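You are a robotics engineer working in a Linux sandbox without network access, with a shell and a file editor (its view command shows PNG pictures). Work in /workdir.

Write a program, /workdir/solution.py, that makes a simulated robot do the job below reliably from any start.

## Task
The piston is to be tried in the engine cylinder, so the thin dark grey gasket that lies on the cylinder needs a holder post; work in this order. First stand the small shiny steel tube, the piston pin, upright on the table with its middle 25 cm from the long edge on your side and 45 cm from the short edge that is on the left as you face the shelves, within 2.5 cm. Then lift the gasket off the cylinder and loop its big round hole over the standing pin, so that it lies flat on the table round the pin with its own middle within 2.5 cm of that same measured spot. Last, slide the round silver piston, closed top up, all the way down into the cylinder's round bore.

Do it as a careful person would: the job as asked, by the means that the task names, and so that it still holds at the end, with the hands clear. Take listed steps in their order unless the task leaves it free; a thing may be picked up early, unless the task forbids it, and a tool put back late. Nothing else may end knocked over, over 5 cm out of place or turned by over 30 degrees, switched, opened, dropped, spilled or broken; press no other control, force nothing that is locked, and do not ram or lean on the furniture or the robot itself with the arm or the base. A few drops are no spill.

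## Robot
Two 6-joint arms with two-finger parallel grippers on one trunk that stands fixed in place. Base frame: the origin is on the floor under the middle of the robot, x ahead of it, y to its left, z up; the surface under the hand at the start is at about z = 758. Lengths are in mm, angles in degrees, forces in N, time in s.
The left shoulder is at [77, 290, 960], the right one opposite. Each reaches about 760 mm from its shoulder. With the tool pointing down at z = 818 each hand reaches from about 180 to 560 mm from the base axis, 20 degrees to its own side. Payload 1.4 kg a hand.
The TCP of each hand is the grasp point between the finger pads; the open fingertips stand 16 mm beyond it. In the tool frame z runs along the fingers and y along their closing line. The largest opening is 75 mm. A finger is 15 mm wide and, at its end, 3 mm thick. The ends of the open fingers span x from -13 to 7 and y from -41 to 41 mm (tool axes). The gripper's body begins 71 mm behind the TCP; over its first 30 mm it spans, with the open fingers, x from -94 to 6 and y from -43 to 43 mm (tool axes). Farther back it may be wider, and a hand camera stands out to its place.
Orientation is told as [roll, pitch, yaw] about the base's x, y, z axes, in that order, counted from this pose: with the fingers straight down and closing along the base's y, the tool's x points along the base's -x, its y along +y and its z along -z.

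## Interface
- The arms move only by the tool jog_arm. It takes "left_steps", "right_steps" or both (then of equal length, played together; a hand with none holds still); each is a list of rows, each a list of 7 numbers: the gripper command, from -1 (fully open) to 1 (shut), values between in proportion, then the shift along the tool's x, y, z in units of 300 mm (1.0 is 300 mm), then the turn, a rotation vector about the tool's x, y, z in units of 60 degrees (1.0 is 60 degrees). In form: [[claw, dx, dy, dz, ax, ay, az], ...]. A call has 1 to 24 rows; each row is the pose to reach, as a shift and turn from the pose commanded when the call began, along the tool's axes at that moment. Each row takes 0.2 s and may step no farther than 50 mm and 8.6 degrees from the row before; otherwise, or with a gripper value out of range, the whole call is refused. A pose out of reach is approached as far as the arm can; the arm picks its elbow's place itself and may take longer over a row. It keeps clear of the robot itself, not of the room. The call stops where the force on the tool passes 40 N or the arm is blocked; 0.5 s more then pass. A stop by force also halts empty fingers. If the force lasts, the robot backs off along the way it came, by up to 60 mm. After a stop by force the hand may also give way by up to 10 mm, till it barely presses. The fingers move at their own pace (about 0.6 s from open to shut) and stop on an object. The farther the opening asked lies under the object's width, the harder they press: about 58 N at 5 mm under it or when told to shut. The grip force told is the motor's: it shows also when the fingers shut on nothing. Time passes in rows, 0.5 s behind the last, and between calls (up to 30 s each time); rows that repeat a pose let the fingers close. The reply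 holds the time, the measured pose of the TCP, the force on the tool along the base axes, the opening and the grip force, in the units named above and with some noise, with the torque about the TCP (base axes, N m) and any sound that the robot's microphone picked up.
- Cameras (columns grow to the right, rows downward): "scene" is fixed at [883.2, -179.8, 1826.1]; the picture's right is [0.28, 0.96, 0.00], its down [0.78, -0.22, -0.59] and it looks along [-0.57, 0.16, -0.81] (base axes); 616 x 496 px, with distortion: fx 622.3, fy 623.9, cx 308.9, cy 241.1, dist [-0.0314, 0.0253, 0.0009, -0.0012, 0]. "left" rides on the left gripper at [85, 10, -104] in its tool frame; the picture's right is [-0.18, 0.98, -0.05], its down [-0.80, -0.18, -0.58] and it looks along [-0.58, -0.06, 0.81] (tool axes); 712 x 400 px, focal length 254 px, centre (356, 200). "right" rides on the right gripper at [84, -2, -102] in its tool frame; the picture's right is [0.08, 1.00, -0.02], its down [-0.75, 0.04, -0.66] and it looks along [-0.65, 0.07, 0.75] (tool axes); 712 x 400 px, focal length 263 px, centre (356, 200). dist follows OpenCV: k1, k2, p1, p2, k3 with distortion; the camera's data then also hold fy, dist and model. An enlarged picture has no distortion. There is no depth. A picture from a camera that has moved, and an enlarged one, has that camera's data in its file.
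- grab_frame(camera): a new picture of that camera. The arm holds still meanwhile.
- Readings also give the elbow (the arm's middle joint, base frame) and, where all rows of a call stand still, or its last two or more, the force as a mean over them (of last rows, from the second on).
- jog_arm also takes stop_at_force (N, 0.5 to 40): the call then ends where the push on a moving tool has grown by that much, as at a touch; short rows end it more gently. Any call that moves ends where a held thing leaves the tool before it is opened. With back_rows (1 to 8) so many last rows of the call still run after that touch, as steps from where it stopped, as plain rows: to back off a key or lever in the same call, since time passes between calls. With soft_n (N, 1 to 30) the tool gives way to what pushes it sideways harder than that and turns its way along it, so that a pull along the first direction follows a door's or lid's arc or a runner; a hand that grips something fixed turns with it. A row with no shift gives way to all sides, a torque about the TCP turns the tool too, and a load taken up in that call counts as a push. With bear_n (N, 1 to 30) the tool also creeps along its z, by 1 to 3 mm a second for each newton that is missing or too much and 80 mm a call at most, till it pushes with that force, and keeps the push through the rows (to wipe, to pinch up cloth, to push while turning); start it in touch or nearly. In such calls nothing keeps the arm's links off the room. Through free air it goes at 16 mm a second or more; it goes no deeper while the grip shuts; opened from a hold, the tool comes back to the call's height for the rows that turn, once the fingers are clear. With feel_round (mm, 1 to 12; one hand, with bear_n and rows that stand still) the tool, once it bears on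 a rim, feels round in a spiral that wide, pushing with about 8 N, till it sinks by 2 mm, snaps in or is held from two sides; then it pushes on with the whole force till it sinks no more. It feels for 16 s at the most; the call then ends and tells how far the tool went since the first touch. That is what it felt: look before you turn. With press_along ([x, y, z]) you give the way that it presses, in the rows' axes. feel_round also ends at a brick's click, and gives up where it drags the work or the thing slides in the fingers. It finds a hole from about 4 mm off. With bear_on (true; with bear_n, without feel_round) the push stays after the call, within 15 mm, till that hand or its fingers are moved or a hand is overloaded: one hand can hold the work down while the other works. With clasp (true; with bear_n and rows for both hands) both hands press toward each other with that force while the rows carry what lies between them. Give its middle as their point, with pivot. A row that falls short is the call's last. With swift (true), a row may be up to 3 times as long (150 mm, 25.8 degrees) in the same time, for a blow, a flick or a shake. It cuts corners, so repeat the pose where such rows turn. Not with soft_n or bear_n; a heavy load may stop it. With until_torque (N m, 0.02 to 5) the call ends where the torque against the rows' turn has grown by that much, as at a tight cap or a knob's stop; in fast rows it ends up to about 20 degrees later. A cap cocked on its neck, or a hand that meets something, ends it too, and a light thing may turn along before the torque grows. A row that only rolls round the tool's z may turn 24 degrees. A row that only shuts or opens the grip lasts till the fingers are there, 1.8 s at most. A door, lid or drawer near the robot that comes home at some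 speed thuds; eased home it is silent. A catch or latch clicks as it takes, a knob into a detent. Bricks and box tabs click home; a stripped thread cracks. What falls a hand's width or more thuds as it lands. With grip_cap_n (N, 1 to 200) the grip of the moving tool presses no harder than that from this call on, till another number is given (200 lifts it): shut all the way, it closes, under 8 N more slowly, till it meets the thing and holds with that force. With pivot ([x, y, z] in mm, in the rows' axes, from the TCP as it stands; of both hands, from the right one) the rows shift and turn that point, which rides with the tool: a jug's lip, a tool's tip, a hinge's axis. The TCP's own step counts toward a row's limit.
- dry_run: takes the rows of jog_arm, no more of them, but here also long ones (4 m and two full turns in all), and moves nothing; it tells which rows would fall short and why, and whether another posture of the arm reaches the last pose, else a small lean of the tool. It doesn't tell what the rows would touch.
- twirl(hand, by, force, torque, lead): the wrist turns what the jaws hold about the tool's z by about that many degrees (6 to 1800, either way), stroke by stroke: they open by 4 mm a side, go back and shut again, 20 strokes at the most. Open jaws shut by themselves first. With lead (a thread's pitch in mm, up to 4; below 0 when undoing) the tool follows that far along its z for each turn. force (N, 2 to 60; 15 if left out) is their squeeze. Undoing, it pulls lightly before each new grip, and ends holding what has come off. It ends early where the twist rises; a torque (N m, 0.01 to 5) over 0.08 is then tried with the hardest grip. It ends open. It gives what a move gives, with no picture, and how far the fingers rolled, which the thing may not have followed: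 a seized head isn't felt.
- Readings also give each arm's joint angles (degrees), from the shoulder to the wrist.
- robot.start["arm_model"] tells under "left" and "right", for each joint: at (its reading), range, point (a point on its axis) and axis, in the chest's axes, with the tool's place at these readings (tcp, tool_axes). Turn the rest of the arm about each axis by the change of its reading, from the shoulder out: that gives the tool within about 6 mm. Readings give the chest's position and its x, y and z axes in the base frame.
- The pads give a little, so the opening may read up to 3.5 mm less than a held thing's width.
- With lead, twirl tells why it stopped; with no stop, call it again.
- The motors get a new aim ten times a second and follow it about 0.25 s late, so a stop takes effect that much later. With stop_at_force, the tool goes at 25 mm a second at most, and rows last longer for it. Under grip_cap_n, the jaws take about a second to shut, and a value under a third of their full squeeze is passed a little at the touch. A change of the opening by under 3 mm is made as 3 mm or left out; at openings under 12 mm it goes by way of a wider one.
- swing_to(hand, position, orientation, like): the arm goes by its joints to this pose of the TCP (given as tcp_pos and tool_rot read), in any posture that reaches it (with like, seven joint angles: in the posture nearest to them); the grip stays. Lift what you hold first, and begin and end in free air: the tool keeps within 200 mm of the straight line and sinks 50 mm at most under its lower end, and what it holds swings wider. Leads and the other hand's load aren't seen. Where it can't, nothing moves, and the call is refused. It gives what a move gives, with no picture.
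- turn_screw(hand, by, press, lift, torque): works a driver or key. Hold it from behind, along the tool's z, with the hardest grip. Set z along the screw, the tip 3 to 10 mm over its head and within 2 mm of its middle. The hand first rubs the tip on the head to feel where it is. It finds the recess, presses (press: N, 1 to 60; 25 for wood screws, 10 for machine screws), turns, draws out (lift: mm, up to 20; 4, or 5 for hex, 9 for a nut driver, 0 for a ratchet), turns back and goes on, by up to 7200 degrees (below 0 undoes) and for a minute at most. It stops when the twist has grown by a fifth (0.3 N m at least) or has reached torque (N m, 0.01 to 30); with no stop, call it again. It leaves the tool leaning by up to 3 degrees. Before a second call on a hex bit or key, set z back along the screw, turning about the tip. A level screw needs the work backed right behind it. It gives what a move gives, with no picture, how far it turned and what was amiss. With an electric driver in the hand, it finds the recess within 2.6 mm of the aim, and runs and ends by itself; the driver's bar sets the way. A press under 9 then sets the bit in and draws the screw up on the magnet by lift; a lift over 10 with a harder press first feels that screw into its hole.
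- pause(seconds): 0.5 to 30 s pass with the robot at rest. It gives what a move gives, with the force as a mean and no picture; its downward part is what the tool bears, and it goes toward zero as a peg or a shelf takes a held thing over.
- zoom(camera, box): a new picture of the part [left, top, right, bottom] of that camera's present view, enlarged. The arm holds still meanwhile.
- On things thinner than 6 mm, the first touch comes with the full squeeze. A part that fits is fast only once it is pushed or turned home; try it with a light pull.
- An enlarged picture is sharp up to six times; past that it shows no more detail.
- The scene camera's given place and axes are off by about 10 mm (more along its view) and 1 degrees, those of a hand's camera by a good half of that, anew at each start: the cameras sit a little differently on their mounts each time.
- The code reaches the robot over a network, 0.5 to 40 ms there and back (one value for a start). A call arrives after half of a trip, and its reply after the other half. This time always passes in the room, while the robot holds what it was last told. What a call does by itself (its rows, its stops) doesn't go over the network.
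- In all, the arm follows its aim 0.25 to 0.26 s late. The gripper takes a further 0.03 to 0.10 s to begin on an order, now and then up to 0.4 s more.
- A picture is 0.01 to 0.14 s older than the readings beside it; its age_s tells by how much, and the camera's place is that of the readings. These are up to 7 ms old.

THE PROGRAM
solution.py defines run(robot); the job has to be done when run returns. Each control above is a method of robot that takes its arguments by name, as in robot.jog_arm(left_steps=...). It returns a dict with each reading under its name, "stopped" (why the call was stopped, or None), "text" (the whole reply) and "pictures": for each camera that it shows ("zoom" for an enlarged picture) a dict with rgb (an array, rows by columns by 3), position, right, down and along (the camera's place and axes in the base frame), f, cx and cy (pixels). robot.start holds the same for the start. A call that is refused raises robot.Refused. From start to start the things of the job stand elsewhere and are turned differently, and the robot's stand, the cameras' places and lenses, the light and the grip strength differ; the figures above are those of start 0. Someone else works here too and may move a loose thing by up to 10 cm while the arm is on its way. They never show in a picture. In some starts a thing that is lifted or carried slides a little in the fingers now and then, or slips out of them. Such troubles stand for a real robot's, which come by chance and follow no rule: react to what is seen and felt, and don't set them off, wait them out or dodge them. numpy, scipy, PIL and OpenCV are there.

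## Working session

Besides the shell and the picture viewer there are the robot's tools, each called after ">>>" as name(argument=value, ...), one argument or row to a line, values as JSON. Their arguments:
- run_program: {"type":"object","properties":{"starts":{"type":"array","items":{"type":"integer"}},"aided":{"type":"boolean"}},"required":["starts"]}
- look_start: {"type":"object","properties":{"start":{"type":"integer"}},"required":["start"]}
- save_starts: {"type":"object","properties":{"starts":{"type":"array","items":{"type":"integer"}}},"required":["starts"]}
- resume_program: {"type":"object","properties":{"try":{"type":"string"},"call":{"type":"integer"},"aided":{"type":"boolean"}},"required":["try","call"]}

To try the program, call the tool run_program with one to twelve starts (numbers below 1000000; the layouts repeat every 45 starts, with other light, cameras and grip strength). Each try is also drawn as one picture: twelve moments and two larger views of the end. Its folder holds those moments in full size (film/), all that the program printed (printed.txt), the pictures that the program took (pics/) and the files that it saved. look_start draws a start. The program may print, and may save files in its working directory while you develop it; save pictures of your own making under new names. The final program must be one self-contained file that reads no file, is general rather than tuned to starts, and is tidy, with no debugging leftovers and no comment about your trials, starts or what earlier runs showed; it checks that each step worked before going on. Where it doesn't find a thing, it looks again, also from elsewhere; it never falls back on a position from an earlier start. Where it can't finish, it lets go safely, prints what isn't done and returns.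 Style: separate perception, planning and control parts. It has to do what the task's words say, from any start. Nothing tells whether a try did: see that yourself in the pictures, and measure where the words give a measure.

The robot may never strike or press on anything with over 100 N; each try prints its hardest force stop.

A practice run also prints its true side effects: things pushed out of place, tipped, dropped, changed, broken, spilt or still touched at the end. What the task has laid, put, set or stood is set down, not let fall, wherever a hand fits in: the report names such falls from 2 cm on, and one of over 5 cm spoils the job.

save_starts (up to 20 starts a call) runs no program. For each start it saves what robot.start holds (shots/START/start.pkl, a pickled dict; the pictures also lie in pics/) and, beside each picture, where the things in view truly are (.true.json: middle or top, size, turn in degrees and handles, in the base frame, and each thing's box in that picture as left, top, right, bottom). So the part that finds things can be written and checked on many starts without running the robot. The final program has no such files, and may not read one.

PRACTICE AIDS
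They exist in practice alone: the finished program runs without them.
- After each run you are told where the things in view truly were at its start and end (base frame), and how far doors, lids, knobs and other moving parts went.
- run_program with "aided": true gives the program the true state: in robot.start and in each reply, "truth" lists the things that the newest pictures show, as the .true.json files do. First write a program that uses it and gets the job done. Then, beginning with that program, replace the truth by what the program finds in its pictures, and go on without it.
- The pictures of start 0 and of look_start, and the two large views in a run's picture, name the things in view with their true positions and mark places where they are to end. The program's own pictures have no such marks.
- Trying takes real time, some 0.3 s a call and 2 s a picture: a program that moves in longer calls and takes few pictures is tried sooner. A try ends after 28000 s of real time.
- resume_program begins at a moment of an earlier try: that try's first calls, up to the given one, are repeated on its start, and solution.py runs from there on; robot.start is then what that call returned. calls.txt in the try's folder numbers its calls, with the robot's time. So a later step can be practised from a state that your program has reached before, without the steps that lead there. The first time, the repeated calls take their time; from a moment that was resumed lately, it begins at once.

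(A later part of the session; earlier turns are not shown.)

```bash
cd /workdir && cat src/40_plan.py src/50_control.py
```

```text
# ======================================================================================
# Planning
# ======================================================================================

PLATFORM = (-150, -440, 0), (145, 440, TABLE_Z + 85)
PAD_END = np.array([1.0, 0.0, 15.0])
FINGERTIP = np.array([5.0, 0.0, 16.0])
FINGER_ROOM = 20.0
IN_SIGHT = np.array([20.0, 0.0, 100.0])
LEANS = (0, 10, 20, 25, 30, 35, 40, 45, 50, 53, 56, 58, 60)
SWINGS = (0, 20, -20, 40, -40, 60, -60, 85, -85)
EASY_ELBOW = 50.0


def tool_at(tool_point, place, rotation):
    """The tool pose with this rotation that has a point of the tool at a place."""
    return pose(place - rotation @ tool_point, rotation)


def hand_balls(arm, opening, load=None):
    """Balls (x, y, z, radius) in the tool frame that enclose the hand and what it holds."""
    hulls = gripper_hulls(opening)
    edges = [np.linspace(a, b, 4) for hull in hulls for a, b in itertools.combinations(hull, 2)]
    points = np.unique(np.vstack(edges + ([load.skin] if load else [])).round(1), axis=0)
    camera = inverse(arm.true.tool_in_camera)[:3, 3]
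    stalk = np.linspace(np.r_[camera, 9], (-44, 0, -160, 9), 8)
    wrist = [(*camera, 12), (-44, 0, -140, 45), (-44, 0, -210, 55), (-115, 0, -190, 45)]
    return np.vstack([np.c_[points, np.zeros(len(points))], stalk, wrist])


def clearance(tool, balls, obstacles, table=True):
    """The least gap between the hand's balls and the obstacles, the platform and the table."""
    centres = carry(tool, balls[:, :3])
    gaps = [thing.distance(centres) for thing in obstacles] + [box_distance(centres, *PLATFORM)]
    return (np.min(gaps + [centres[:, 2] - TABLE_Z] * table, 0) - balls[:, 3]).min()


def bearing(arm, place):
    return heading(place - arm.linkage.points[0])


def reach(arm, tool):
    """Joint angles for a tool pose, with room to spare in every joint, or None."""
    return arm.true.solve(tool, arm.linkage.home)


def nearest_first(arms, *places):
    return sorted(arms, key=lambda arm: length((places - arm.linkage.points[0])[:, :2]).max())


def ease(arm, tool, balls, obstacles, rise):
    """From 0 (impossible) to 1, how much room elbow and camera have as the hand comes down."""
    if clearance(tool, balls, obstacles, table=False) < 7:
        return 0.0
    room = min(1.0, (clearance(tool, balls[balls[:, 2] < -20], []) + 7) / 17)
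    for up in (rise, 0):
        joints = reach(arm, shifted(tool, up * EZ)) if room > 0.4 else None
        if joints is None:
            return 0.0
        room = min(room, joints[2] / EASY_ELBOW)
    return room


def easiest(options):
    """Of pairs of ease and choice, the first that is quite easy, or else the easiest."""
    best = 0.0, None
    for option in options:
        best = max(best, option, key=lambda pair: pair[0])
        if best[0] >= 1:
            break
    return best


def viewpoint(arms, place, obstacles, swing):
    """An arm and a tool pose from which its camera sees a place from close by."""
    for back, arm, lean, share in itertools.product((0, 40, 90, 160), nearest_first(arms, place),
                                                    LEANS[:9], (1.0, 0.5)):
        yaw = bearing(arm, place) + share * swing
        tool = tool_at(IN_SIGHT, place - back * level(yaw) + back / 2 * EZ, attitude(yaw, lean))
        if (clearance(tool, hand_balls(arm, arm.opening), obstacles) > 25
                and reach(arm, tool) is not None):
            return arm, tool
    raise Setback("no hand gets near enough to look")


def route(arm, goal, obstacles, load=None, gap=15.0):
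    """Joint angles that lead up, across and down to the goal, no higher than need be."""
    start, balls = arm.pose, hand_balls(arm, arm.opening, load)
    stride = 14.0 if load else 25.0
    for z in min(start[2, 3], goal[2, 3]) + np.arange(0, 260, 20):
        first, last = (shifted(end, max(z - end[2, 3], 0) * EZ) for end in (start, goal))
        if min(clearance(end, balls, obstacles) for end in (first, last)) < gap:
            continue
        up, over = arm.line(start, arm.joints, first, stride), reach(arm, last)
        down = None if over is None else arm.line(last, over, goal, stride)
        if up is None or down is None:
            continue
        count = int(np.abs(over - up[-1]).max() * 8 / stride) + 2
        for across in (arm.line(first, up[-1], last, stride), list(np.linspace(up[-1], over, count))):
            if across and all(clearance(arm.true.tool(q), balls, obstacles) > gap - 1 for q in across):
                return up + across + down
    raise Setback(f"the {arm.hand} arm finds no free way")


@dataclass
class Grip:
    """A way to hold a thing: the tool's pose in the thing's frame, and the width it closes on."""

    arm: object
    tool: np.ndarray
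    width: float
    opening: float
    squeeze: float

    def on(self, thing, above=0.0):
        return shifted(thing.frame @ self.tool, above * EZ)


def barrel_grips(arms, thing, depth_at, opening, squeeze):
    """Grips on a standing round thing, down to depth_at(lean), the most upright first."""
    for lean, swing in sorted(itertools.product(LEANS, SWINGS), key=lambda p: p[0] + abs(p[1])):
        place = thing.top - depth_at(lean) * EZ
        for arm in nearest_first(arms, place):
            tool = tool_at(PAD_END, place, attitude(bearing(arm, place) + swing, lean))
            yield Grip(arm, inverse(thing.frame) @ tool, 2 * thing.radius, opening, squeeze)


def pin_grips(arms, pin):
    """Grips on the pin, less deep where the camera would come near the table."""
    return barrel_grips(arms, pin, lambda lean: np.interp(lean, (40, 60), (26, 8)), 45, 30)


def piston_grips(arms, piston):
    return barrel_grips(arms, piston, lambda lean: 15 - lean / 20, MAX_OPENING, 200)


def crown_touches(arms, piston):
    """Poses of the shut fingertips on the middle of the piston's crown."""
    return barrel_grips(arms, piston, lambda lean: -1 - lean / 10, 0, 200)


def wall_grips(arms, gasket, walls):
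    """Grips across a wall of the gasket's ring, one finger in the hole and one outside."""
    for lean, wall in itertools.product(LEANS, walls):
        width = gasket.scale * GASKET_WALLS[wall]
        place = gasket.top + (gasket.radius + width / 2 + 2) * level(gasket.yaw + wall) - 4.5 * EZ
        for arm in nearest_first(arms, place):
            swing = wrapped(2 * (gasket.yaw + wall + 90 - bearing(arm, place))) / 2
            tool = tool_at(FINGERTIP, place, attitude(bearing(arm, place) + swing, lean))
            yield Grip(arm, inverse(gasket.frame) @ tool, width, width + 14, 20)


def sliding_touches(arms, gasket, way):
    """Poses of the shut fingertips on the gasket, behind its hole, for sliding it this way."""
    place = gasket.top - (gasket.radius + 14) * unit(way)
    for lean, swing in sorted(itertools.product(LEANS, SWINGS), key=lambda p: p[0] + abs(p[1])):
        for arm in nearest_first(arms, place):
            tool = tool_at(FINGERTIP, place, attitude(bearing(arm, place) + swing, lean))
            yield Grip(arm, inverse(gasket.frame) @ tool, 0, 0, 200)


def slide_needed(gasket, cylinder, wall):
    """The shift that leaves a finger's room between this wall of the gasket and the cylinder."""
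    outward = level(gasket.yaw + wall)
    beyond = ((cylinder.skin - cylinder.top) @ outward).max() + FINGER_ROOM - gasket.radius
    return (cylinder.top + beyond * outward - gasket.top) * [1, 1, 0]


def turned_targets(grip, target, pivot):
    """The target turned about an upright through the pivot, the handiest for the arm first."""
    ahead = bearing(grip.arm, pivot) + 90 - heading(grip.on(target)[:3, 1])
    return [target.moved(pose(pivot, turn((ahead + swing) * EZ)) @ pose(-pivot)) for swing in SWINGS]


def transfers(thing, grips, target, obstacles, pivot=None, rise=45.0):
    """For each grip that can take the thing: its ease, the grip and the target as best turned."""
    for grip in grips:
        arm, balls = grip.arm, hand_balls(grip.arm, grip.opening)
        taking = ease(arm, grip.on(thing), balls, obstacles[0], 45.0)
        if taking:
            ends = [target] if pivot is None else turned_targets(grip, target, pivot)
            putting, end = easiest((ease(arm, grip.on(end), balls, obstacles[1], rise), end)
                                   for end in ends)
            yield min(taking, putting), (grip, end)


def plan_transfer(thing, *conditions):
    room, choice = easiest(transfers(thing, *conditions))
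    if not room:
        raise Setback(f"no arm can move the {thing.shape.name}")
    dbg('PLAN', thing.shape.name, choice[0].arm.hand, 'room', room, 'lean', angle_between(choice[0].tool[:3, 2], -EZ), 'swing', *(wrapped(heading(choice[0].on(t)[:3, 1]) - 90 - bearing(choice[0].arm, t.top)) for t in (thing, choice[1])))  #DBG
    return choice


def best_wall(arms, gasket, cylinder, *conditions):
    """The wall by which the gasket, once slid, is easiest to take and lay down."""
    def merit(wall):
        way = slide_needed(gasket, cylinder, wall)
        slid = gasket.moved(pose(way))
        room, choice = easiest(transfers(slid, wall_grips(arms, slid, [wall]), *conditions))
        return room and 200 + 50 * room - angle_between(choice[0].tool[:3, 2], -EZ) - length(way)

    return max(GASKET_WALLS, key=merit)


class Entry:
    """Tool poses and pushes that work a held piston into a bore hardly wider than itself.

    One tongue of the skirt dips into the bore and leans on its wall, which centres the piston.
    The piston is then rolled upright, and a slight wobble walks it down without jamming.
    """

    TILT, SHORT, LEANING, BEARING = 9.0, 5.0, 1.2, 4.0

    def __init__(self, arm, cylinder, aside=0.0):
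        self.mouth, self.foot = cylinder.top, arm.load.foot
        self.upright = turn(np.degrees(np.cross(arm.held.axis, EZ))) @ arm.pose[:3, :3]

        def room(way):
            joints = reach(arm, self.tool(way, self.TILT, 9))
            return -1 if joints is None else np.r_[joints - arm.linkage.low,
                                                   arm.linkage.high - joints].min()

        self.way = max(arm.held.yaw + aside + np.array([0, 180]), key=room)

    def tool(self, way, tilt, height):
        """The tool pose with the piston's foot this high over the mouth, tilted toward `way`."""
        rotation = turn(tilt * level(way + 90)) @ self.upright
        return tool_at(self.foot, self.mouth + height * EZ, rotation)

    def dipping(self, height):
        return shifted(self.tool(self.way, self.TILT, height), -self.SHORT * level(self.way))

    def seating(self):
        """The push swings to both sides, or the tongue would stick by one corner."""
        stages = [(self.TILT, 0, 0, -0.7), (self.TILT, 0, 0, 1), (self.TILT, 0, 50, 1),
                  (self.TILT, 0, -50, 1), (4, -0.5, 10, 1), (0, -4.5, 0, 1)]
        rows = np.vstack([np.linspace(a, b, 8)[1:] for a, b in zip(stages, stages[1:])])
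        return [(self.tool(self.way, tilt, height), share * self.LEANING * level(self.way + swing))
                for tilt, height, swing, share in rows]

    def wobbling(self, height, downward=1):
        """One round of the wobble, bearing down or, with downward = -1, pulling up."""
        return [(self.tool(self.way + angle, 1.5 * (angle < 360), height - downward * angle / 120),
                 0.4 * level(self.way + angle) - max(downward, 0) * self.BEARING * EZ)
                for angle in range(0, 361, 20)]


# ======================================================================================
# Control
# ======================================================================================

class Arm:
    """Moves one hand to true poses.

    Each joint is a spring with friction between its aim and its angle. So an aim leads its joint
    by the friction's lag in the direction of travel, and by what a load or a push takes.
    """

    FRICTION_LAG = np.array([0.14, 0.6, 0.42, 0.24, 0.3, 0.28])
    STIFFNESS = np.radians([80e3, 80e3, 80e3, 10e3, 10e3, 10e3])

    def __init__(self, robot, hand):
        self.robot, self.hand = robot, hand
        self.linkage = Linkage(robot.start, hand)
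        self.true = TrueArm(self.linkage, robot.start["pictures"][hand])
        self.joints = self.aim = self.linkage.home
        self.play, self.strain = np.zeros((2, 6))
        self.opening = self.asked_opening = MAX_OPENING
        self.load = None

    @property
    def pose(self):
        return self.true.tool(self.joints, self.play)

    @property
    def position(self):
        return self.pose[:3, 3]

    @property
    def posture(self):
        return Posture(self.joints, self.play, self.opening)

    @property
    def held(self):
        """The load, which is kept in the tool frame, as it is in the world."""
        return self.load.moved(self.pose)

    @property
    def work_point(self):
        """The point in the tool frame that is steered and that pushes."""
        return self.load.foot if self.load else PAD_END

    def placing(self, target, above):
        """The tool pose that has the load this far above the target."""
        return shifted(target.frame @ inverse(self.load.frame), above * EZ)

    def play_rows(self, aims, **options):
        """Command a run of joint aims, a row or more to each, and take in the readings."""
        aims = [aim for start, end in zip([self.aim] + aims, aims) for aim in self.split(start, end)]
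        for first in range(0, len(aims), 24):
            batch = aims[first:first + 24]
            origin = inverse(self.linkage.forward(self.aim))
            claw = 1 - 2 * self.asked_opening / MAX_OPENING
            steps = [origin @ self.linkage.forward(aim) for aim in batch]
            rows = [np.r_[claw, s[:3, 3] / 300, turn_vector(s[:3, :3]) / 60].tolist() for s in steps]
            try:
                reply = self.robot.jog_arm(**{self.hand + "_steps": rows}, **options)
            except self.robot.Refused as refusal:
                raise Setback(f"a move was refused ({refusal})") from refusal
            self.take_readings(reply, batch)
            if reply["stopped"]:
                self.regain_aim()
                raise Setback(f"the {self.hand} arm stopped ({reply['stopped']})")

    def regain_aim(self):
        """A stopped call leaves the aim unknown: set it anew to where the arm is."""
        tool = self.linkage.forward(self.joints)
        angles = Rotation.from_matrix(tool[:3, :3] @ TOOL_DOWN).as_euler("xyz", degrees=True)
        self.aim, self.strain = self.joints, np.zeros(6)
        with contextlib.suppress(self.robot.Refused):
            reply = self.robot.swing_to(hand=self.hand, position=tool[:3, 3].tolist(),
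                                        orientation=angles.tolist(),
                                        like=np.insert(self.joints, 2, 0).tolist())
            self.take_readings(reply, [self.aim])

    def split(self, start, end):
        """The aims that lead from one to the next in steps that a row can take."""
        change = difference(self.linkage.forward(end), self.linkage.forward(start))
        count = int(np.ceil(max(length(change[:3]) / 46, length(change[3:]) / 8, 1)))
        return np.linspace(start, end, count + 1)[1:]

    def take_readings(self, reply, aims):
        rotation = Rotation.from_euler("xyz", reply[self.hand + "_tool_rot"], degrees=True)
        read = pose(reply[self.hand + "_tcp_pos"], rotation.as_matrix() @ TOOL_DOWN)
        told = np.array(reply[self.hand + "_joint angles"])[Linkage.JOINTS]
        joints = self.linkage.solve(read, told, slack=20.0)
        joints = told if joints is None else joints
        lag, passing = self.FRICTION_LAG, self.joints
        load_lead = self.lead_for(joints)
        for aim in np.array(aims[:-1]).reshape(-1, 6) - load_lead:
            following = np.clip(passing, aim - lag, aim + lag)
            self.play = np.clip(self.play + passing - following, -TrueArm.PLAY, TrueArm.PLAY)
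            passing = following
        self.play = np.clip(self.play + passing - joints, -TrueArm.PLAY, TrueArm.PLAY)
        self.joints, self.aim = joints, aims[-1]
        self.opening = reply[self.hand + "_width"]
        dbg('  ', self.hand[0], reply['time'], carry(self.pose, self.work_point), 'lead', self.aim - joints, 'F', np.array(reply[self.hand + "_ft_force"]), 'w', self.opening, reply[self.hand + '_gripper_force'], reply['stopped'] or '')  #DBG

    def lead_for(self, joints, push=0.0):
        """How far the aims must lead the joints to bear the load and to push with a force (N)."""
        tool, points, axes = self.linkage.chain(joints)
        force = push + (self.load.weight if self.load else 0.0) * EZ
        return np.cross(axes, carry(tool, self.work_point) - points) @ force / self.STIFFNESS

    def line(self, start, seed, goal, stride):
        """Joint angles along a straight line, one set to a row; None if it leaves the reach."""
        change, path = difference(goal, start), [seed]
        count = int(np.ceil(max(length(change[:3]) / stride, length(change[3:]) * 4 / stride, 1)))
        for i in range(count):
            waypoint = nudged(start, change * (i + 1) / count)
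            path.append(self.true.solve(waypoint, path[-1], self.play, slack=2.0))
            if path[-1] is None:
                return None
        return path[1:]

    def follow(self, path, push=0.0, keep_lead=False):
        """Go through the joint angles. With keep_lead, the lead that is unaccounted for stays."""
        extra = keep_lead * (self.aim - self.joints - self.strain - self.lead_for(self.joints))
        aims = []
        pushes = np.broadcast_to(push, (len(path), 3))
        for before, joints, push in zip([self.joints] + path, path, pushes):
            share = np.clip(np.abs(joints - before) / 0.15, 0, 1) ** 2
            sliding = 0.85 * self.FRICTION_LAG * np.sign(joints - before)
            self.strain = self.strain + share * (sliding - self.strain)
            aims.append(joints + self.strain + self.lead_for(joints, push) + extra)
        self.play_rows(aims + aims[-1:] * 2)

    def move(self, goal, stride=10.0, push=0.0, keep_lead=False):
        path = self.line(self.pose, self.joints, goal, stride)
        if path is None:
            raise Setback(f"the {self.hand} arm cannot reach along its way")
        self.follow(path, push, keep_lead)

    def trace(self, course):
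        """Go through pairs of tool pose and push."""
        path = [self.joints]
        for goal, _ in course:
            path.append(self.true.solve(goal, path[-1], self.play, slack=2.0))
            if path[-1] is None:
                raise Setback(f"the {self.hand} arm cannot reach along its way")
        self.follow(path[1:], [push for _, push in course])

    def rise(self, height, stride=8.0):
        self.move(shifted(self.pose, height * EZ), stride)

    def press(self, push=0.0):
        """Stay in place and ease the push up, or down, to this force."""
        self.strain = np.zeros(6)
        self.play_rows(list(np.linspace(self.aim, self.joints + self.lead_for(self.joints, push), 5)))

    def miss(self, goal):
        return carry(goal, self.work_point) - carry(self.pose, self.work_point)

    def settle(self, goal, within=0.6):
        """Go to the goal. The wrist, which sticks the least, takes out the last level error."""
        self.move(goal, 6.0)
        for _ in range(3):
            if length(self.miss(goal)) > 3:
                self.move(goal, 4.0, keep_lead=True)
        for _ in range(6):
            miss = self.miss(goal)[:2]
            dbg('     miss', self.miss(goal), difference(goal, self.pose)[3:])  #DBG
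            if length(miss) < within:
                break
            tool, points, axes = self.linkage.chain(self.joints)
            slopes = joint_slopes(carry(tool, self.work_point), points, axes)[:2, 3:5]
            step = np.r_[0, 0, 0, np.linalg.solve(slopes.T @ slopes + 0.3 * np.eye(2),
                                                  slopes.T @ miss), 0]
            resting = self.joints + self.lead_for(self.joints)
            way = np.sign(step) * (np.abs(step) > 0.08)
            self.strain = way * np.maximum(way * (self.aim - resting), 0.6 * self.FRICTION_LAG)
            self.play_rows([resting + self.strain + 0.8 * step] * 2)

    def lower(self, goal, step=3.0):
        """Go down to the goal by steps. True if the hand is held up before it gets there."""
        shortfall = 0.0
        for _ in range(40):
            left = -self.miss(goal)[2]
            if left < 1 or shortfall > 3.5:
                break
            next_left = max(left - step, 0)
            self.move(shifted(goal, next_left * EZ), 3.0, keep_lead=True)
            behind = -self.miss(goal)[2] - next_left
            shortfall = shortfall + behind if behind > 0.6 * (left - next_left) else 0.0
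        return shortfall > 3.5

    def set_opening(self, opening, squeeze=200.0):
        self.asked_opening = float(np.clip(opening, 0, MAX_OPENING))
        self.play_rows([self.aim] * 3, grip_cap_n=squeeze)


class Cameras:
    """Takes pictures with the hands' cameras and gives them their true poses."""

    def __init__(self, robot, arms):
        self.robot = robot
        self.survey = Survey({arm.hand: arm.true for arm in arms})

    def view(self, arm, picture):
        station = Station(arm.hand, picture, arm.posture)
        self.survey.place(station)
        view = View(station, picture)
        for hull in gripper_hulls(arm.opening):
            view.hide(carry(station.pose @ arm.true.tool_in_camera, hull), 3)
        return view

    def find_fingers(self, arm):
        picture = self.robot.start["pictures"][arm.hand]
        view = View(Station(arm.hand, picture), picture)
        arm.true.tool_in_camera = find_fingers([view], arm.true.stated_mount)

    def look(self, arm):
        return self.view(arm, self.robot.grab_frame(camera=arm.hand)["pictures"][arm.hand])

    def close_up(self, arm, points, margin=15.0):
        """An enlarged picture of the points, as far as they are in view."""
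        wide = self.robot.start["pictures"][arm.hand]
        size = np.array(wide["rgb"].shape[1::-1])
        local = carry(inverse(arm.true.camera(arm.posture)[0]), points)
        depth = np.maximum(local[:, 2:], 20) / wide["f"]
        low = ((local[:, :2] - margin) / depth).min(0) + (wide["cx"], wide["cy"])
        high = ((local[:, :2] + margin) / depth).max(0) + (wide["cx"], wide["cy"])
        half = size / 2 * np.clip(((high - low) / size).max(), 1 / 5, 1)
        middle = np.clip((low + high) / 2, half, size - half)
        box = np.r_[middle - half, middle + half].round().astype(int).tolist()
        return self.view(arm, self.robot.zoom(camera=arm.hand, box=box)["pictures"]["zoom"])
```

```bash
cd /workdir && cat src/55_bench.py src/60_job.py
```

```text
# ======================================================================================
# The bench: what is where
# ======================================================================================

TOUR = {"left": [(330, 250, 980, 0, 0, 0), (400, 400, 1000, 35, 5, 0), (380, 420, 980, 85, 0, 0),
                 (400, 230, 960, 55, 5, -15), (560, 250, 930, 10, 25, 0),
                 (600, 100, 940, -25, 40, 0), (450, 80, 930, -10, 10, -15),
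                 (360, 40, 940, -80, 5, 0), (330, 120, 920, -30, -10, 0)],
        "right": [(330, -180, 980, 0, 0, 0), (330, -80, 920, -15, -8, 0), (400, -20, 940, 20, 5, 15),
                  (380, -100, 970, 85, 0, 0), (450, -70, 940, 70, 15, -10),
                  (580, -80, 940, 25, 35, 0), (500, -180, 930, 5, 15, -10)]}
PARKING = {"left": pose((230, 480, 1020), attitude(45, 10)),
           "right": pose((230, -480, 1020), attitude(-45, 10))}
WORK_AREA = (120, -400), (860, 480)
PLAUSIBLE, CONVINCING = 0.4, 0.6


def around(place, radius):
    return place[:2] - radius, place[:2] + radius


class Bench:
    """Knows where things are, moves the hands among them, and looks again when in doubt."""

    def __init__(self, robot):
        self.arms = [Arm(robot, hand) for hand in HANDS]
        self.cameras = Cameras(robot, self.arms)
        self.things, self.corner = {}, None
        self.tours = 0

    @property
    def spot(self):
        return carry(self.corner, (SPOT_FROM_SHORT_EDGE, SPOT_FROM_LONG_EDGE, 0))

    def all_but(self, *shapes):
        return [thing for shape, thing in self.things.items() if shape not in shapes]

    def park(self, arm):
        if length(arm.position - PARKING[arm.hand][:3, 3]) > 60:
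            arm.follow(route(arm, PARKING[arm.hand], self.all_but()))

    def go(self, arm, goal):
        for other in self.arms:
            if other is not arm:
                self.park(other)
        arm.follow(route(arm, goal, self.all_but(arm.load and arm.load.shape), arm.load))

    def tour(self):
        """Wide views of the table from many places, which differ from tour to tour."""
        views, aside = [], 25 * bool(self.tours) * level(140.0 * self.tours)
        self.tours += 1
        for arm in self.arms:
            for *place, yaw, lean, side in TOUR[arm.hand]:
                outward = level(bearing(arm, place + aside) - 90)
                goals = (pose(place + aside, turn(tip * outward) @ attitude(yaw, lean, side))
                         for tip in range(0, 32, 4))
                goal = next((goal for goal in goals if reach(arm, goal) is not None), None)
                if goal is not None:
                    with contextlib.suppress(Setback):
                        self.go(arm, goal)
                        views.append(self.cameras.look(arm))
                        self.cameras.survey.add(views[-1], rough=True)
        self.cameras.survey.polish()
        return views

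    def survey(self):
        """Calibrate the hands, and find the table's corner and the things."""
        for arm in self.arms:
            self.cameras.find_fingers(arm)
        views = self.tour()
        self.corner = find_table_corner(views)
        if self.corner is None:
            raise Setback("the table's edges do not show")
        for shape in (PIN, PISTON, GASKET):
            for thing in self.candidates(shape, views, WORK_AREA)[:1]:
                self.note(thing)

    def note(self, thing):
        """Keep a thing's place. Till the gasket is handled, it also tells the cylinder's."""
        self.things[thing.shape] = thing
        if thing.shape is GASKET and not self.gasket_handled:
            self.things[CYLINDER] = Thing(CYLINDER, shifted(thing.frame, -thing.height * EZ),
                                          (thing.foot[2] - TABLE_Z) / CYLINDER.height)
        return thing

    gasket_handled = False

    def candidates(self, shape, views, region):
        """What looks like this shape in the views, wherever it could rest; the likeliest first."""
        rest = CYLINDER.height if shape is GASKET else 0.0
        found = search(shape, views, region, usual_levels(shape, rest))
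        if shape is GASKET and self.gasket_handled:
            on_table = [(TABLE_Z + GASKET.height, [self.things[GASKET].scale])]
            found += search(shape, views, region, on_table)
        return strongest_apart([thing for thing in found if thing.support > PLAUSIBLE], 4)

    def look_closely(self, thing):
        """Wide views and close-ups of a thing from two sides."""
        place, wide, close = thing.skin.mean(0) + thing.height / 2 * thing.axis, [], []
        for swing in (35, -35):
            arm, goal = viewpoint(self.arms, place, self.all_but(), swing)
            self.go(arm, goal)
            wide.append(self.cameras.look(arm))
            self.cameras.survey.add(wide[-1], rough=False)
            close.append(self.cameras.close_up(arm, thing.skin))
            close[-1].station = wide[-1].station
        return wide, close

    def inspect(self, thing):
        """The thing as close looks show it, or None if they do not; and their wide views."""
        wide, close = self.look_closely(thing)
        found = best_supported(fit(guess, close, shift=(5, 5, 2), size=0.04)
                               for guess in [thing] + [scan(thing, view, 12) for view in close])
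        dbg('INSPECT', thing.shape.name, found.top, found.top - thing.top, found.yaw, found.scale, found.support, faintest_circle(found, close))  #DBG
        return found if found.support > CONVINCING and faintest_circle(found, close) > 0.3 else None, wide

    def find(self, shape):
        """Look where the thing was last seen, then round about, then over the whole table."""
        known, found = self.things.get(shape), None

        def first_confirmed(views, region):
            inspected = (self.inspect(guess)[0] for guess in self.candidates(shape, views, region))
            return next(filter(None, inspected), None)

        if known:
            found, views = self.inspect(known)
            found = found or first_confirmed(views, around(known.top, 190))
        found = found or first_confirmed(self.tour(), WORK_AREA)
        if not found:
            raise Setback(f"the {shape.name} is not to be found")
        return self.note(found)

    def glance(self, arm, thing):
        """The thing as one close look from where the hand is shows it."""
        view = self.cameras.close_up(arm, thing.skin)
        if arm.load:
            view.hide(arm.held.skin, 6)
        found = best_supported(refit(guess, view, (3, 3, 1.5), spin=4, starts=10)
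                               for guess in (thing, scan(thing, view, 12)))
        dbg('GLANCE', thing.shape.name, found.top, found.top - thing.top, found.yaw, found.support)  #DBG
        if found.support < CONVINCING:
            raise Setback(f"the {thing.shape.name} is not where it was")
        return self.note(found)

    def check_hold(self, arm):
        """Look how the load sits in the fingers; returns the view."""
        view = self.cameras.close_up(arm, arm.held.skin)
        held = refit(arm.held, view, (3, 3, 3), spin=10)
        tilted = refit(held, view, (6, 6, 6), tilt=6, spin=10)
        if max(held.support, tilted.support) < 0.7:
            tilted = refit(arm.held, view, (9, 9, 9), tilt=22, spin=22, starts=150)
        dbg('HOLD', held.shape.name, held.top - arm.held.top, held.yaw - arm.held.yaw, held.support, 'tilted', tilted.top - arm.held.top, (tilted.axis - held.axis)[:2] * 57.3, tilted.support)  #DBG
        if tilted.support > held.support + (-0.05 if held.shape is PISTON else 0.08):
            held = tilted
        if held.support > 0.5:
            arm.load = held.moved(inverse(arm.pose))
        return view


# ======================================================================================
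# The job
# ======================================================================================

class Job:
    """The three steps, each with its check, and the handling that they share."""

    ROUNDS = 20

    def __init__(self, robot):
        self.bench = Bench(robot)
        self.steps = {"stand the pin on the spot": (self.pin_stands, self.stand_pin),
                      "loop the gasket over the pin": (self.gasket_is_looped, self.loop_gasket),
                      "slide the piston into the bore": (self.piston_is_home, self.insert_piston)}
        self.undone = list(self.steps)

    def work(self):
        """Do the first step that is not seen to be done, till all of them are."""
        for _ in range(self.ROUNDS):
            try:
                if self.bench.corner is None:
                    self.bench.survey()
                self.undone = list(self.steps)
                while self.undone and self.steps[self.undone[0]][0]():
                    self.undone.pop(0)
                dbg('UNDONE', self.undone[:1])  #DBG
                if not self.undone:
                    return
                self.steps[self.undone[0]][1]()
            except Setback as setback:
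                print(f"Looking again: {setback}.")
                dbg('SETBACK', setback)  #DBG
                self.free_hands()

    def finish(self):
        self.free_hands()
        for arm in sorted(self.bench.arms, key=lambda arm: -arm.position[2]):
            with contextlib.suppress(Setback):
                self.bench.park(arm)
        print("Not done: " + "; ".join(self.undone) + "." if self.undone else "The job is done.")

    # ---- handling ----

    def approach(self, grip, thing, within):
        """Bring the fingers to just above the thing, looking again on the way."""
        bench, arm = self.bench, grip.arm
        lowest = carry(grip.on(thing), gripper_hulls(0)[0])[:, 2].min()
        depth = thing.skin[:, 2].max() - lowest
        arm.set_opening(grip.opening)
        bench.go(arm, grip.on(thing, depth + 20))
        thing = bench.glance(arm, thing)
        arm.settle(grip.on(thing, depth + 5), within)
        return thing

    def pick_up(self, grip, thing):
        bench, arm = self.bench, grip.arm
        thing = self.approach(grip, thing, np.clip((grip.opening - grip.width) / 8, 0.5, 1.5))
        arm.move(grip.on(thing), 6.0)
        if arm.miss(grip.on(thing))[2] < -1.5 and arm.lower(grip.on(thing)):
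            raise Setback(f"the fingers do not get round the {thing.shape.name}")
        arm.set_opening(0, grip.squeeze)
        if abs(arm.opening - grip.width + 1) > 4.5:
            raise Setback(f"the fingers have not closed on the {thing.shape.name}")
        aside = carry(inverse(arm.pose) @ grip.on(thing), PAD_END)[1]
        arm.load = thing.moved(pose(-aside * EY) @ inverse(arm.pose))
        arm.rise(20, 4.0)
        bench.check_hold(arm)

    def put_down(self, arm, target, clear):
        """Carry the load to `clear` mm over the target and lower it till it rests there."""
        self.bench.go(arm, arm.placing(target, clear))
        self.bench.check_hold(arm)
        arm.settle(arm.placing(target, 7), 2.0)
        arm.lower(arm.placing(target, -10), 2.5)
        self.let_go(arm, max(clear, 50))

    def let_go(self, arm, rise):
        """Ease the strain, open the fingers a little and draw them away upward."""
        wider = 26 if arm.load and arm.load.shape is PIN else 12
        if arm.load:
            self.bench.note(arm.held)
        arm.load = None
        arm.press(0.0)
        arm.set_opening(arm.opening + wider)
        arm.rise(rise)

    def free_hands(self):
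        """Put what is still held back where it was taken, and bring the fingers clear."""
        for arm in self.bench.arms:
            if arm.load and arm.opening > 5:
                with contextlib.suppress(Setback):
                    self.put_down(arm, self.bench.things[arm.load.shape], 18)
            with contextlib.suppress(Setback):
                if arm.load and arm.opening > 5:
                    arm.lower(shifted(arm.pose, (TABLE_Z - 5 - arm.held.skin[:, 2].min()) * EZ))
            with contextlib.suppress(Setback):
                if arm.load or arm.position[2] < TABLE_Z + 130:
                    self.let_go(arm, 40)

    # ---- the pin ----

    def off_spot(self, place):
        return length((place - self.bench.spot)[:2])

    def pin_stands(self):
        pin = self.bench.find(PIN)
        return pin.tilt < 10 and self.off_spot(pin.top) < 0.6 * SPOT_TOLERANCE

    def stand_pin(self):
        bench, pin = self.bench, self.bench.things[PIN]
        target = replace(pin, frame=pose(bench.spot + pin.height * EZ))
        grip, target = plan_transfer(pin, pin_grips(bench.arms, pin), target,
                                     [bench.all_but(PIN)] * 2, bench.spot)
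        self.pick_up(grip, pin)
        self.put_down(grip.arm, target, 18)
        bench.note(target)

    # ---- the gasket ----

    def gasket_is_looped(self):
        gasket, pin = self.bench.find(GASKET), self.bench.things[PIN]
        return (gasket.top[2] < TABLE_Z + 6 and length((gasket.top - pin.top)[:2]) < gasket.radius
                and self.off_spot(gasket.at(GASKET_MIDDLE)) < 0.7 * SPOT_TOLERANCE)

    def loop_gasket(self):
        bench = self.bench
        gasket, pin = bench.things[GASKET], bench.things[PIN]
        target = replace(gasket, frame=pose(bench.spot - np.array(GASKET_MIDDLE) / 2 + gasket.height * EZ))
        conditions = target, [bench.all_but(GASKET, CYLINDER), bench.all_but(GASKET)], bench.spot, 70
        wall = best_wall(bench.arms, gasket, bench.things[CYLINDER], *conditions)
        for _ in range(4):
            way = slide_needed(bench.things[GASKET], bench.things[CYLINDER], wall)
            dbg('SLIDE', wall, way)  #DBG
            if way @ level(bench.things[GASKET].yaw + wall) < 6:
                break
            self.slide_gasket(way)
        else:
            raise Setback("the gasket does not slide")
        gasket = bench.things[GASKET]
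        grip, target = plan_transfer(gasket, wall_grips(bench.arms, gasket, [wall]), *conditions)
        self.pick_up(grip, gasket)
        self.put_down(grip.arm, target, pin.height + 18)
        bench.note(target)

    def slide_gasket(self, way):
        """Press the shut fingertips on the gasket and draw it along."""
        bench, gasket = self.bench, self.bench.things[GASKET]
        touch = plan_transfer(gasket, sliding_touches(bench.arms, gasket, way),
                              gasket.moved(pose(way)), [bench.all_but(GASKET, CYLINDER)] * 2)[0]
        arm = touch.arm
        gasket = self.approach(touch, gasket, 2.0)
        bench.gasket_handled = True
        arm.move(touch.on(gasket, -4), 3.0)
        start = arm.pose
        arm.press(-6 * EZ)
        push, goal = -6 * EZ, shifted(arm.pose, 1.1 * way)
        for _ in range(6):
            arm.move(goal, 3.0, push)
            miss = arm.miss(goal) * [1, 1, 0]
            if length(miss) < 3:
                break
            push = push + 0.13 * miss
        moved = -arm.miss(start) * [1, 1, 0]
        arm.press(-3 * EZ)
        arm.press(0.0)
        arm.move(shifted(start, moved + 25 * EZ))
        view = bench.cameras.close_up(arm, bench.note(gasket.moved(pose(0.9 * moved))).skin)
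        found = search(GASKET, [view], around(gasket.top + moved / 2, 80), [(gasket.top[2], [gasket.scale])])
        dbg('SLID', [(t.top - gasket.top, t.support) for t in found[:1]])  #DBG
        if not found or found[0].support < PLAUSIBLE:
            raise Setback("the gasket is out of sight")
        bench.note(found[0])

    # ---- the piston ----

    def piston_is_home(self):
        bench = self.bench
        cylinder = bench.things[CYLINDER]
        if not in_bore(bench.things.get(PISTON), cylinder):
            bench.find(CYLINDER)
            bench.find(PISTON)
            return False
        piston, cylinder = piston_in_bore(bench.things[PISTON], cylinder, bench.look_closely(cylinder)[1])
        dbg('IN BORE', piston.foot - cylinder.foot, piston.tilt, piston.support, cylinder.support)  #DBG
        if piston.support < 0.5:
            del bench.things[PISTON]
            raise Setback("the piston is not in the bore")
        bench.note(cylinder)
        return bench.note(piston).foot[2] < cylinder.foot[2] + 5

    def insert_piston(self):
        bench = self.bench
        piston, cylinder = bench.things[PISTON], bench.things[CYLINDER]
        if in_bore(piston, cylinder) and piston.foot[2] < cylinder.top[2] - 7.5:
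            return self.push_piston_home()
        target = replace(piston, frame=pose(cylinder.top + 18 * EZ))
        grip, target = plan_transfer(piston, piston_grips(bench.arms, piston), target,
                                     [bench.all_but(PISTON), bench.all_but(PISTON, CYLINDER)], cylinder.top)
        arm = grip.arm
        self.pick_up(grip, piston)
        bench.go(arm, arm.placing(target, piston.height))
        for attempt in range(5):
            if self.work_piston_in(arm, 90 * (attempt == 3)):
                return self.let_go(arm, 35)
        raise Setback("the piston does not enter the bore")

    def work_piston_in(self, arm, second_guess):
        """One try at the bore. If it fails, the piston is held just above it again."""
        bench = self.bench
        arm.settle(Entry(arm, bench.things[CYLINDER]).tool(0, 0, 11), 2.5)
        view = bench.check_hold(arm)
        arm.load = with_tongues(arm.held, [view]).moved(inverse(arm.pose))
        entry = Entry(arm, bench.glance(arm, bench.things[CYLINDER]), second_guess)

        def height():
            dbg('HEIGHT', arm.held.foot - entry.mouth, 'way', wrapped(entry.way))  #DBG
            return arm.held.foot[2] - entry.mouth[2]

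        arm.settle(entry.dipping(9), 1.0)
        arm.move(entry.dipping(0), 2.0)
        if abs(height()) > 1.5:
            arm.move(entry.dipping(0), 2.0, keep_lead=True)
        arm.trace(entry.seating())
        heights = [np.inf, np.inf, height()]
        if heights[-1] < -1.6:
            while -17 < heights[-1] < heights[-3] - 1.5:
                arm.trace(entry.wobbling(heights[-1]))
                heights.append(height())
        arm.press(0.0)
        if height() < -8:
            return True
        for _ in range(3):
            if height() < -1:
                arm.trace(entry.wobbling(height() + 1, -1))
        arm.move(entry.tool(0, 0, 11), 4.0)
        return False

    def push_piston_home(self):
        """Press on the middle of a piston that has stuck on its way down."""
        bench = self.bench
        piston, cylinder = bench.things[PISTON], bench.things[CYLINDER]
        sunk = piston.moved(pose(min(cylinder.top[2] - 8 - piston.top[2], -5) * EZ))
        touch = plan_transfer(piston, crown_touches(bench.arms, piston), sunk,
                              [bench.all_but(PISTON, CYLINDER)] * 2)[0]
        arm = touch.arm
        arm.set_opening(0)
        bench.go(arm, touch.on(piston, max(cylinder.top[2] - piston.top[2], 0) + 20))
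        arm.settle(touch.on(piston, 5), 1.5)
        for force in (4, 8, 16):
            if not arm.lower(touch.on(sunk)):
                break
            arm.press(-force * EZ)
            arm.press(0.0)
        arm.move(touch.on(piston, max(cylinder.top[2] - piston.top[2], 0) + 20), 6.0)


def run(robot):
    job = Job(robot)
    try:
        job.work()
    finally:
        job.finish()
```

```bash
cd /workdir && cat build.sh dev/wrap.py dev/sub.py dev/lg.sh dev/ev.sh dev/resume.py dev/rp.py dev/exp0.txt; sed -n 190,215p src/10_view.py
```

```text
#!/bin/bash
# build.sh dev [extra.py] | final
cd /workdir
if [ "$1" = final ]; then cat src/*.py | grep -v '#DBG' > solution.py; else cat src/*.py $2 dev/wrap.py > solution.py; fi
python3 -m py_compile solution.py && wc -l solution.py


# ---- development wrapper ----
import pickle as _pickle, time as _time, traceback as _tb
np.set_printoptions(precision=2, suppress=True, linewidth=220)
_N = [0]
def dbg(*a):
    with open('dbg.txt', 'a') as f: print(_N[0], *[round(float(x), 2) if isinstance(x, (float, np.floating)) else x for x in a], file=f)
class _Rec:
    def __init__(s, r):
        s._r = r; s.start = r.start; s.Refused = r.Refused; s.log = []; s._rec('start', {}, r.start)
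    def _rec(s, name, kw, r):
        d = {k: v for k, v in r.items() if k not in ('pictures', 'text')}
        d['pictures'] = {c: {k: v for k, v in p.items() if k != 'rgb'} for c, p in r.get('pictures', {}).items()}
        if 'truth' in r and d['pictures']:
            T = {t['name'][-6:]: (t['centre'], t['yaw'], t['tilt']) for t in r['truth'] if t['name'] in ('wrist pin', 'piston', 'steel head gasket', 'engine cylinder')}
            new = {k: v for k, v in T.items() if s.__dict__.setdefault('T', {}).get(k) != v}
            if new: dbg('TRUTH', new); s.T.update(new)
        for k in d:
            if 'sound' in k or 'hear' in k: dbg('SOUND', k, d[k])
        s.log.append((name, kw, d))
    def __getattr__(s, name):
        def f(**kw):
            if _B: _S[_N[0]] = _pickle.dumps(_state(_B[0]))
            r = getattr(s._r, name)(**kw); _N[0] += 1; s._rec(name, kw, r); return r
        return f
_B = []; _S = {}; _binit = Bench.__init__
def _bi(s, r): _binit(s, r); _B.append(s)
Bench.__init__ = _bi
def _pack(t): return t and (t.shape.name, t.frame, t.scale, t.support)
def _state(b): return dict(corner=b.corner, handled=b.gasket_handled, things=[_pack(t) for t in b.things.values()], arms=[dict(errors=a.true.errors, tic=a.true.tool_in_camera, load=_pack(a.load), d={k: getattr(a, k) for k in 'joints aim play strain opening asked_opening'.split()}) for a in b.arms])
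_V = []; _view = Cameras.view
def _v(s, c, p):
    v = _view(s, c, p); _V.append((_N[0], v.station, v.free, c.true)); return v
Cameras.view = _v
def _dump():
    _pickle.dump([dict(call=n, camera=st.camera, pose=st.pose, free=cv2.imencode('.png', fr)[1], tool=st.pose @ ta.tool_in_camera if ta else None,
                       posture=(st.posture.joints, st.posture.play, st.posture.opening) if st.posture else None) for n, st, fr, ta in _V], open('views.pkl', 'wb'))
_run = run
def run(robot):
    rec = _Rec(robot); t0 = _time.time()
    try: _run(rec)
    except Exception: dbg(_tb.format_exc()); raise
    finally: _dump(); _pickle.dump(_S, open('states.pkl', 'wb')); _pickle.dump(rec.log, open('log.pkl', 'wb')); dbg('real', _time.time() - t0, 'cpu', _time.process_time())
def sub(path, *pairs):
    path='/workdir/src/'+path
    s=open(path).read()
    for a,b in pairs:
        if isinstance(a,tuple):
            assert s.count(a[0])==1,(path,a,s.count(a[0]))
            i=s.index(a[0]); j=s.index(a[1],i+1) if a[1] else len(s); s=s[:i]+b+s[j:]; continue
        assert s.count(a)==1,(path,a,s.count(a))
        s=s.replace(a,b)
    open(path,'w').write(s)
#!/bin/bash
# lg.sh RUN first [last] : arm lines shortened
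grep -v cand /workdir/runs/$1/dbg.txt | awk -v a=$2 -v b=${3:-9999} '$1>=a && $1<=b' | grep -v '^ ' | grep -v ' miss ' | sed -E 's/ lead \[[^]]*\]//; s/ +/ /g; s/\[ /[/g; s/ \]/]/g; s/([0-9]{3}\.[0-9])[0-9]/\1/g' | cut -c1-170
#!/bin/bash
# ev.sh RUN first last [pattern]: events only, rounded
/workdir/dev/lg.sh $1 $2 $3 | grep -v '^[0-9]* [lr] ' | grep -E "${4:-.}" | sed -E "s/([0-9])\.0([],])/\1\2/g; s/([0-9]{3})\.[0-9]*/\1/g; s/; the commanded.*//; s/[',(){}]//g; s/TRUTH/T/"
"""resume.py RUN CALL 'code using job, bench, arm' : builds a solution.py that goes on from there."""
import sys,pickle,base64,os,zlib
run,call,code=sys.argv[1],int(sys.argv[2]),sys.argv[3]
first=sys.argv[4] if len(sys.argv)>4 else run
st=pickle.load(open(f'/workdir/runs/{first}/log.pkl','rb'))[0][2]; st.pop('truth',None)
S=pickle.loads(pickle.load(open(f'/workdir/runs/{run}/states.pkl','rb'))[call])
blob=base64.b64encode(zlib.compress(pickle.dumps((st,S))))
open('/workdir/dev/_res.py','w').write(f'''

def run(robot):
    import pickle, base64, zlib
    global find_fingers
    st, S = pickle.loads(zlib.decompress(base64.b64decode({blob!r})))
    for p in st['pictures'].values(): p['rgb'] = np.zeros((400, 712, 3), np.uint8)
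    robot.start = st; find_fingers = lambda *a: None
    job = Job(robot); bench = job.bench; bench.corner = S.get('corner'); bench.gasket_handled = S.get('handled')
    un = lambda t: t and Thing(dict(pin=PIN, piston=PISTON, gasket=GASKET, cylinder=CYLINDER)[t[0]], *t[1:])
    bench.things = {{t.shape: t for t in map(un, S['things'])}}
    for a, d in zip(bench.arms, S['arms']):
        a.true.errors, a.true.tool_in_camera, a.load = d['errors'], d['tic'], un(d['load']); a.__dict__.update(d['d'])
    bench.cameras.survey.add = bench.cameras.survey.polish = lambda *a, **k: None
    arm = min(bench.arms, key=lambda a: a.position[2])
    {code}
''')
os.system('/workdir/build.sh dev dev/_res.py')
import sys,pickle,glob,os,time,json
sys.path.insert(0,'/workdir'); os.chdir('/workdir')
from mont import mont
for f in sorted(glob.glob('/workdir/src/*.py')): exec(compile(open(f).read(),f,'exec'))
QUIET=[True]
def dbg(*a):
    if not QUIET[0]: print(*[round(float(x), 2) if isinstance(x, (float, np.floating)) else x for x in a])
np.set_printoptions(precision=2,suppress=True,linewidth=200)
def loadlog(run):
    L=pickle.load(open(f'runs/{run}/log.pkl','rb'))
    files=sorted(glob.glob(f'runs/{run}/pics/*.png'),key=lambda f:int(os.path.basename(f).split('_')[0])); rest=iter([f for f in files if '/000_' not in f])
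    for i,(n,kw,d) in enumerate(L):
        for c,p in d['pictures'].items(): p['file']=f'runs/{run}/pics/000_{c}.png' if i==0 else next(rest)
    return L
def withrgb(d):
    for p in d['pictures'].values(): p['rgb']=cv2.imread(p['file'])[...,::-1].copy()
    return d
class Replay:
    class Refused(Exception): pass
    def __init__(s,run): s.L=loadlog(run); s.i=0; s.start=withrgb(s.L[0][2])
    def __getattr__(s,name):
        def f(**kw):
            s.i+=1; n,k,d=s.L[s.i]; assert n==name,(s.i,n,name); return withrgb(d)
        return f
def rect(view,O,U,W,u0,u1,w0,w1,res,grid=10,gamma=.7):
    a,b=np.meshgrid(np.arange(u0,u1,res),np.arange(w0,w1,res))
    u=view.project(np.array(O)+a[...,None]*U+b[...,None]*W).astype(np.float32)
    im=cv2.remap(view.rgb,u[...,0],u[...,1],cv2.INTER_CUBIC)[...,::-1].copy()
    im=(255*(im/255.)**gamma).astype(np.uint8)
    if grid:
        o=im.copy()
        for g in range(int(np.ceil(u0/grid))*grid,int(u1),grid): x=int(round((g-u0)/res));cv2.line(o,(x,0),(x,9999),(0,255,0));cv2.putText(im,str(g),(x+1,im.shape[0]-4),0,.35,(0,255,255))
        for g in range(int(np.ceil(w0/grid))*grid,int(w1),grid): x=int(round((g-w0)/res));cv2.line(o,(0,x),(9999,x),(0,255,0));cv2.putText(im,str(g),(1,x-1),0,.35,(0,255,255))
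        im=cv2.addWeighted(im,.8,o,.2,0)
    return im
def overlay(view,*sets,gamma=.8):
    im=(255*(view.rgb[...,::-1]/255.)**gamma).astype(np.uint8); im[view.free==0]//=2
    for pts,col in zip(sets,[(0,255,0),(0,0,255),(255,255,0),(255,0,255),(0,255,255)]*5):
        for u in view.project(np.array(pts).reshape(-1,3)):
            if abs(u).max()<3000: cv2.circle(im,tuple(int(x) for x in (u*16).round()),16,col,-1,cv2.LINE_AA,4)
    return im
def loadviews(run):
    out=[]; L=loadlog(run)
    for d in pickle.load(open(f'runs/{run}/views.pkl','rb')):
        pics=withrgb(L[d['call']][2])['pictures']; p=pics.get('zoom') or pics[d['camera']]
        st=Station(d['camera'],p,Posture(*d['posture']) if d['posture'] else None); st.pose=d['pose']; v=View(st,p); del p['rgb']
        v.free=cv2.imdecode(d['free'],0); v.call=d['call']; v.zoom='zoom' in pics; v.file=p['file']; v.tool=d['tool']; v.truth={t['name']:t for t in L[d['call']][2].get('truth',[])}; out.append(v)
    return out
def runs(n): return [os.path.basename(r) for r in sorted(glob.glob(f'runs/{n:03d}_*'),key=lambda r:int(r.split('start')[1]))]
cylinder = bench.things[CYLINDER]
    across = unit(arm.pose[:3, 1] * [1, 1, 0]); ahead = np.cross(across, EZ); A = heading(ahead)
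    def say(t): dbg('INSERT', t, (arm.held.foot - cylinder.top) @ np.c_[ahead, across, EZ], arm.held.axis @ np.c_[ahead, across] * 57.3)
    def see():
        v = bench.cameras.close_up(arm, cylinder.skin[:30])
        p = refit(arm.held, [v], (3, 3, 3), tilt=4, spin=4); v.hide(p.skin, 4)
        c = refit(cylinder, [v], (3, 3, 3), tilt=2, spin=3)
        dbg('SEEN', (p.foot - c.top) @ np.c_[ahead, across, EZ], p.axis @ np.c_[ahead, across] * 57.3, c.axis @ np.c_[ahead, across] * 57.3, p.support, c.support)
    def prepare():
        nonlocal cylinder, upright
        arm.settle(tool_at(arm.load.foot, cylinder.top + 10 * EZ, arm.pose[:3, :3]), 2.5)
        bench.check_hold(arm)
        cylinder = bench.glance(arm, cylinder)
        upright = turn(np.degrees(np.cross(arm.held.axis, EZ))) @ arm.pose[:3, :3]
    upright = None
    def at(way, off, z, tilt, twist=0): return tool_at(arm.load.foot, cylinder.top + off * level(A + way) + z * EZ, turn(tilt * level(A + way + 90)) @ turn(twist * EZ) @ upright)
    def play(rows):
        path = [arm.joints]
        for way, z, tilt, pw, side, down in rows: path.append(arm.true.solve(shifted(at(way, 0, z, tilt), err), path[-1], arm.play, 2.0))
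        arm.follow(path[1:], [side * level(A + way + pw) - down * EZ for way, z, tilt, pw, side, down in rows]); say(np.round(rows[-1], 1).tolist())
    def ramp(*keys, n=5):
        for a, b in zip(keys, keys[1:]): play(np.linspace(a, b, n + 1)[1:])
    def depth(): return cylinder.top[2] - arm.held.foot[2]
    def out():
        see(); arm.press(0.0); arm.move(at(0, 0, 12, 0), 4.0)

def joined(*parts):
    return tuple(np.concatenate(columns) for columns in zip(*parts))


def edge_evidence(view, points, tangents, faint=0.03):
    """From 0 to 1, how clearly each edge point shows; and whether it is in view at all."""
    pixels, normals = view.trace(points, tangents)
    strength = view.edge_strength(pixels, normals)
    shown = sample(view.free, pixels, cv2.INTER_NEAREST) > 0
    return shown * strength ** 2 / (strength ** 2 + faint ** 2), shown


def nearest_edges(view, pixels, normals, reach):
    """Offsets along the normals to the best edge within reach (pixels), and its strength."""
    steps = np.arange(-np.ceil(2 * reach) - 1, np.ceil(2 * reach) + 2) / 2
    line = pixels[:, None] + steps[:, None] * normals[:, None]
    beside = normals[:, None, ::-1] * [1, -1]
    profile = np.mean([view.edge_strength(line + k * beside, normals[:, None])
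                       for k in (-1, 0, 1)], 0)
    before, here, after = profile[:, :-2], profile[:, 1:-1], profile[:, 2:]
    peaks = np.where((here >= before) & (here > after), here, 0)
    merit = peaks / (peaks + 0.08) * np.exp(-(steps[1:-1] / reach) ** 2)
    best = np.arange(len(pixels)), merit.argmax(1)
    bend = np.maximum(2 * here[best] - before[best] - after[best], 1e-6)
    fraction = np.clip((after[best] - before[best]) / (2 * bend), -0.5, 0.5)
```

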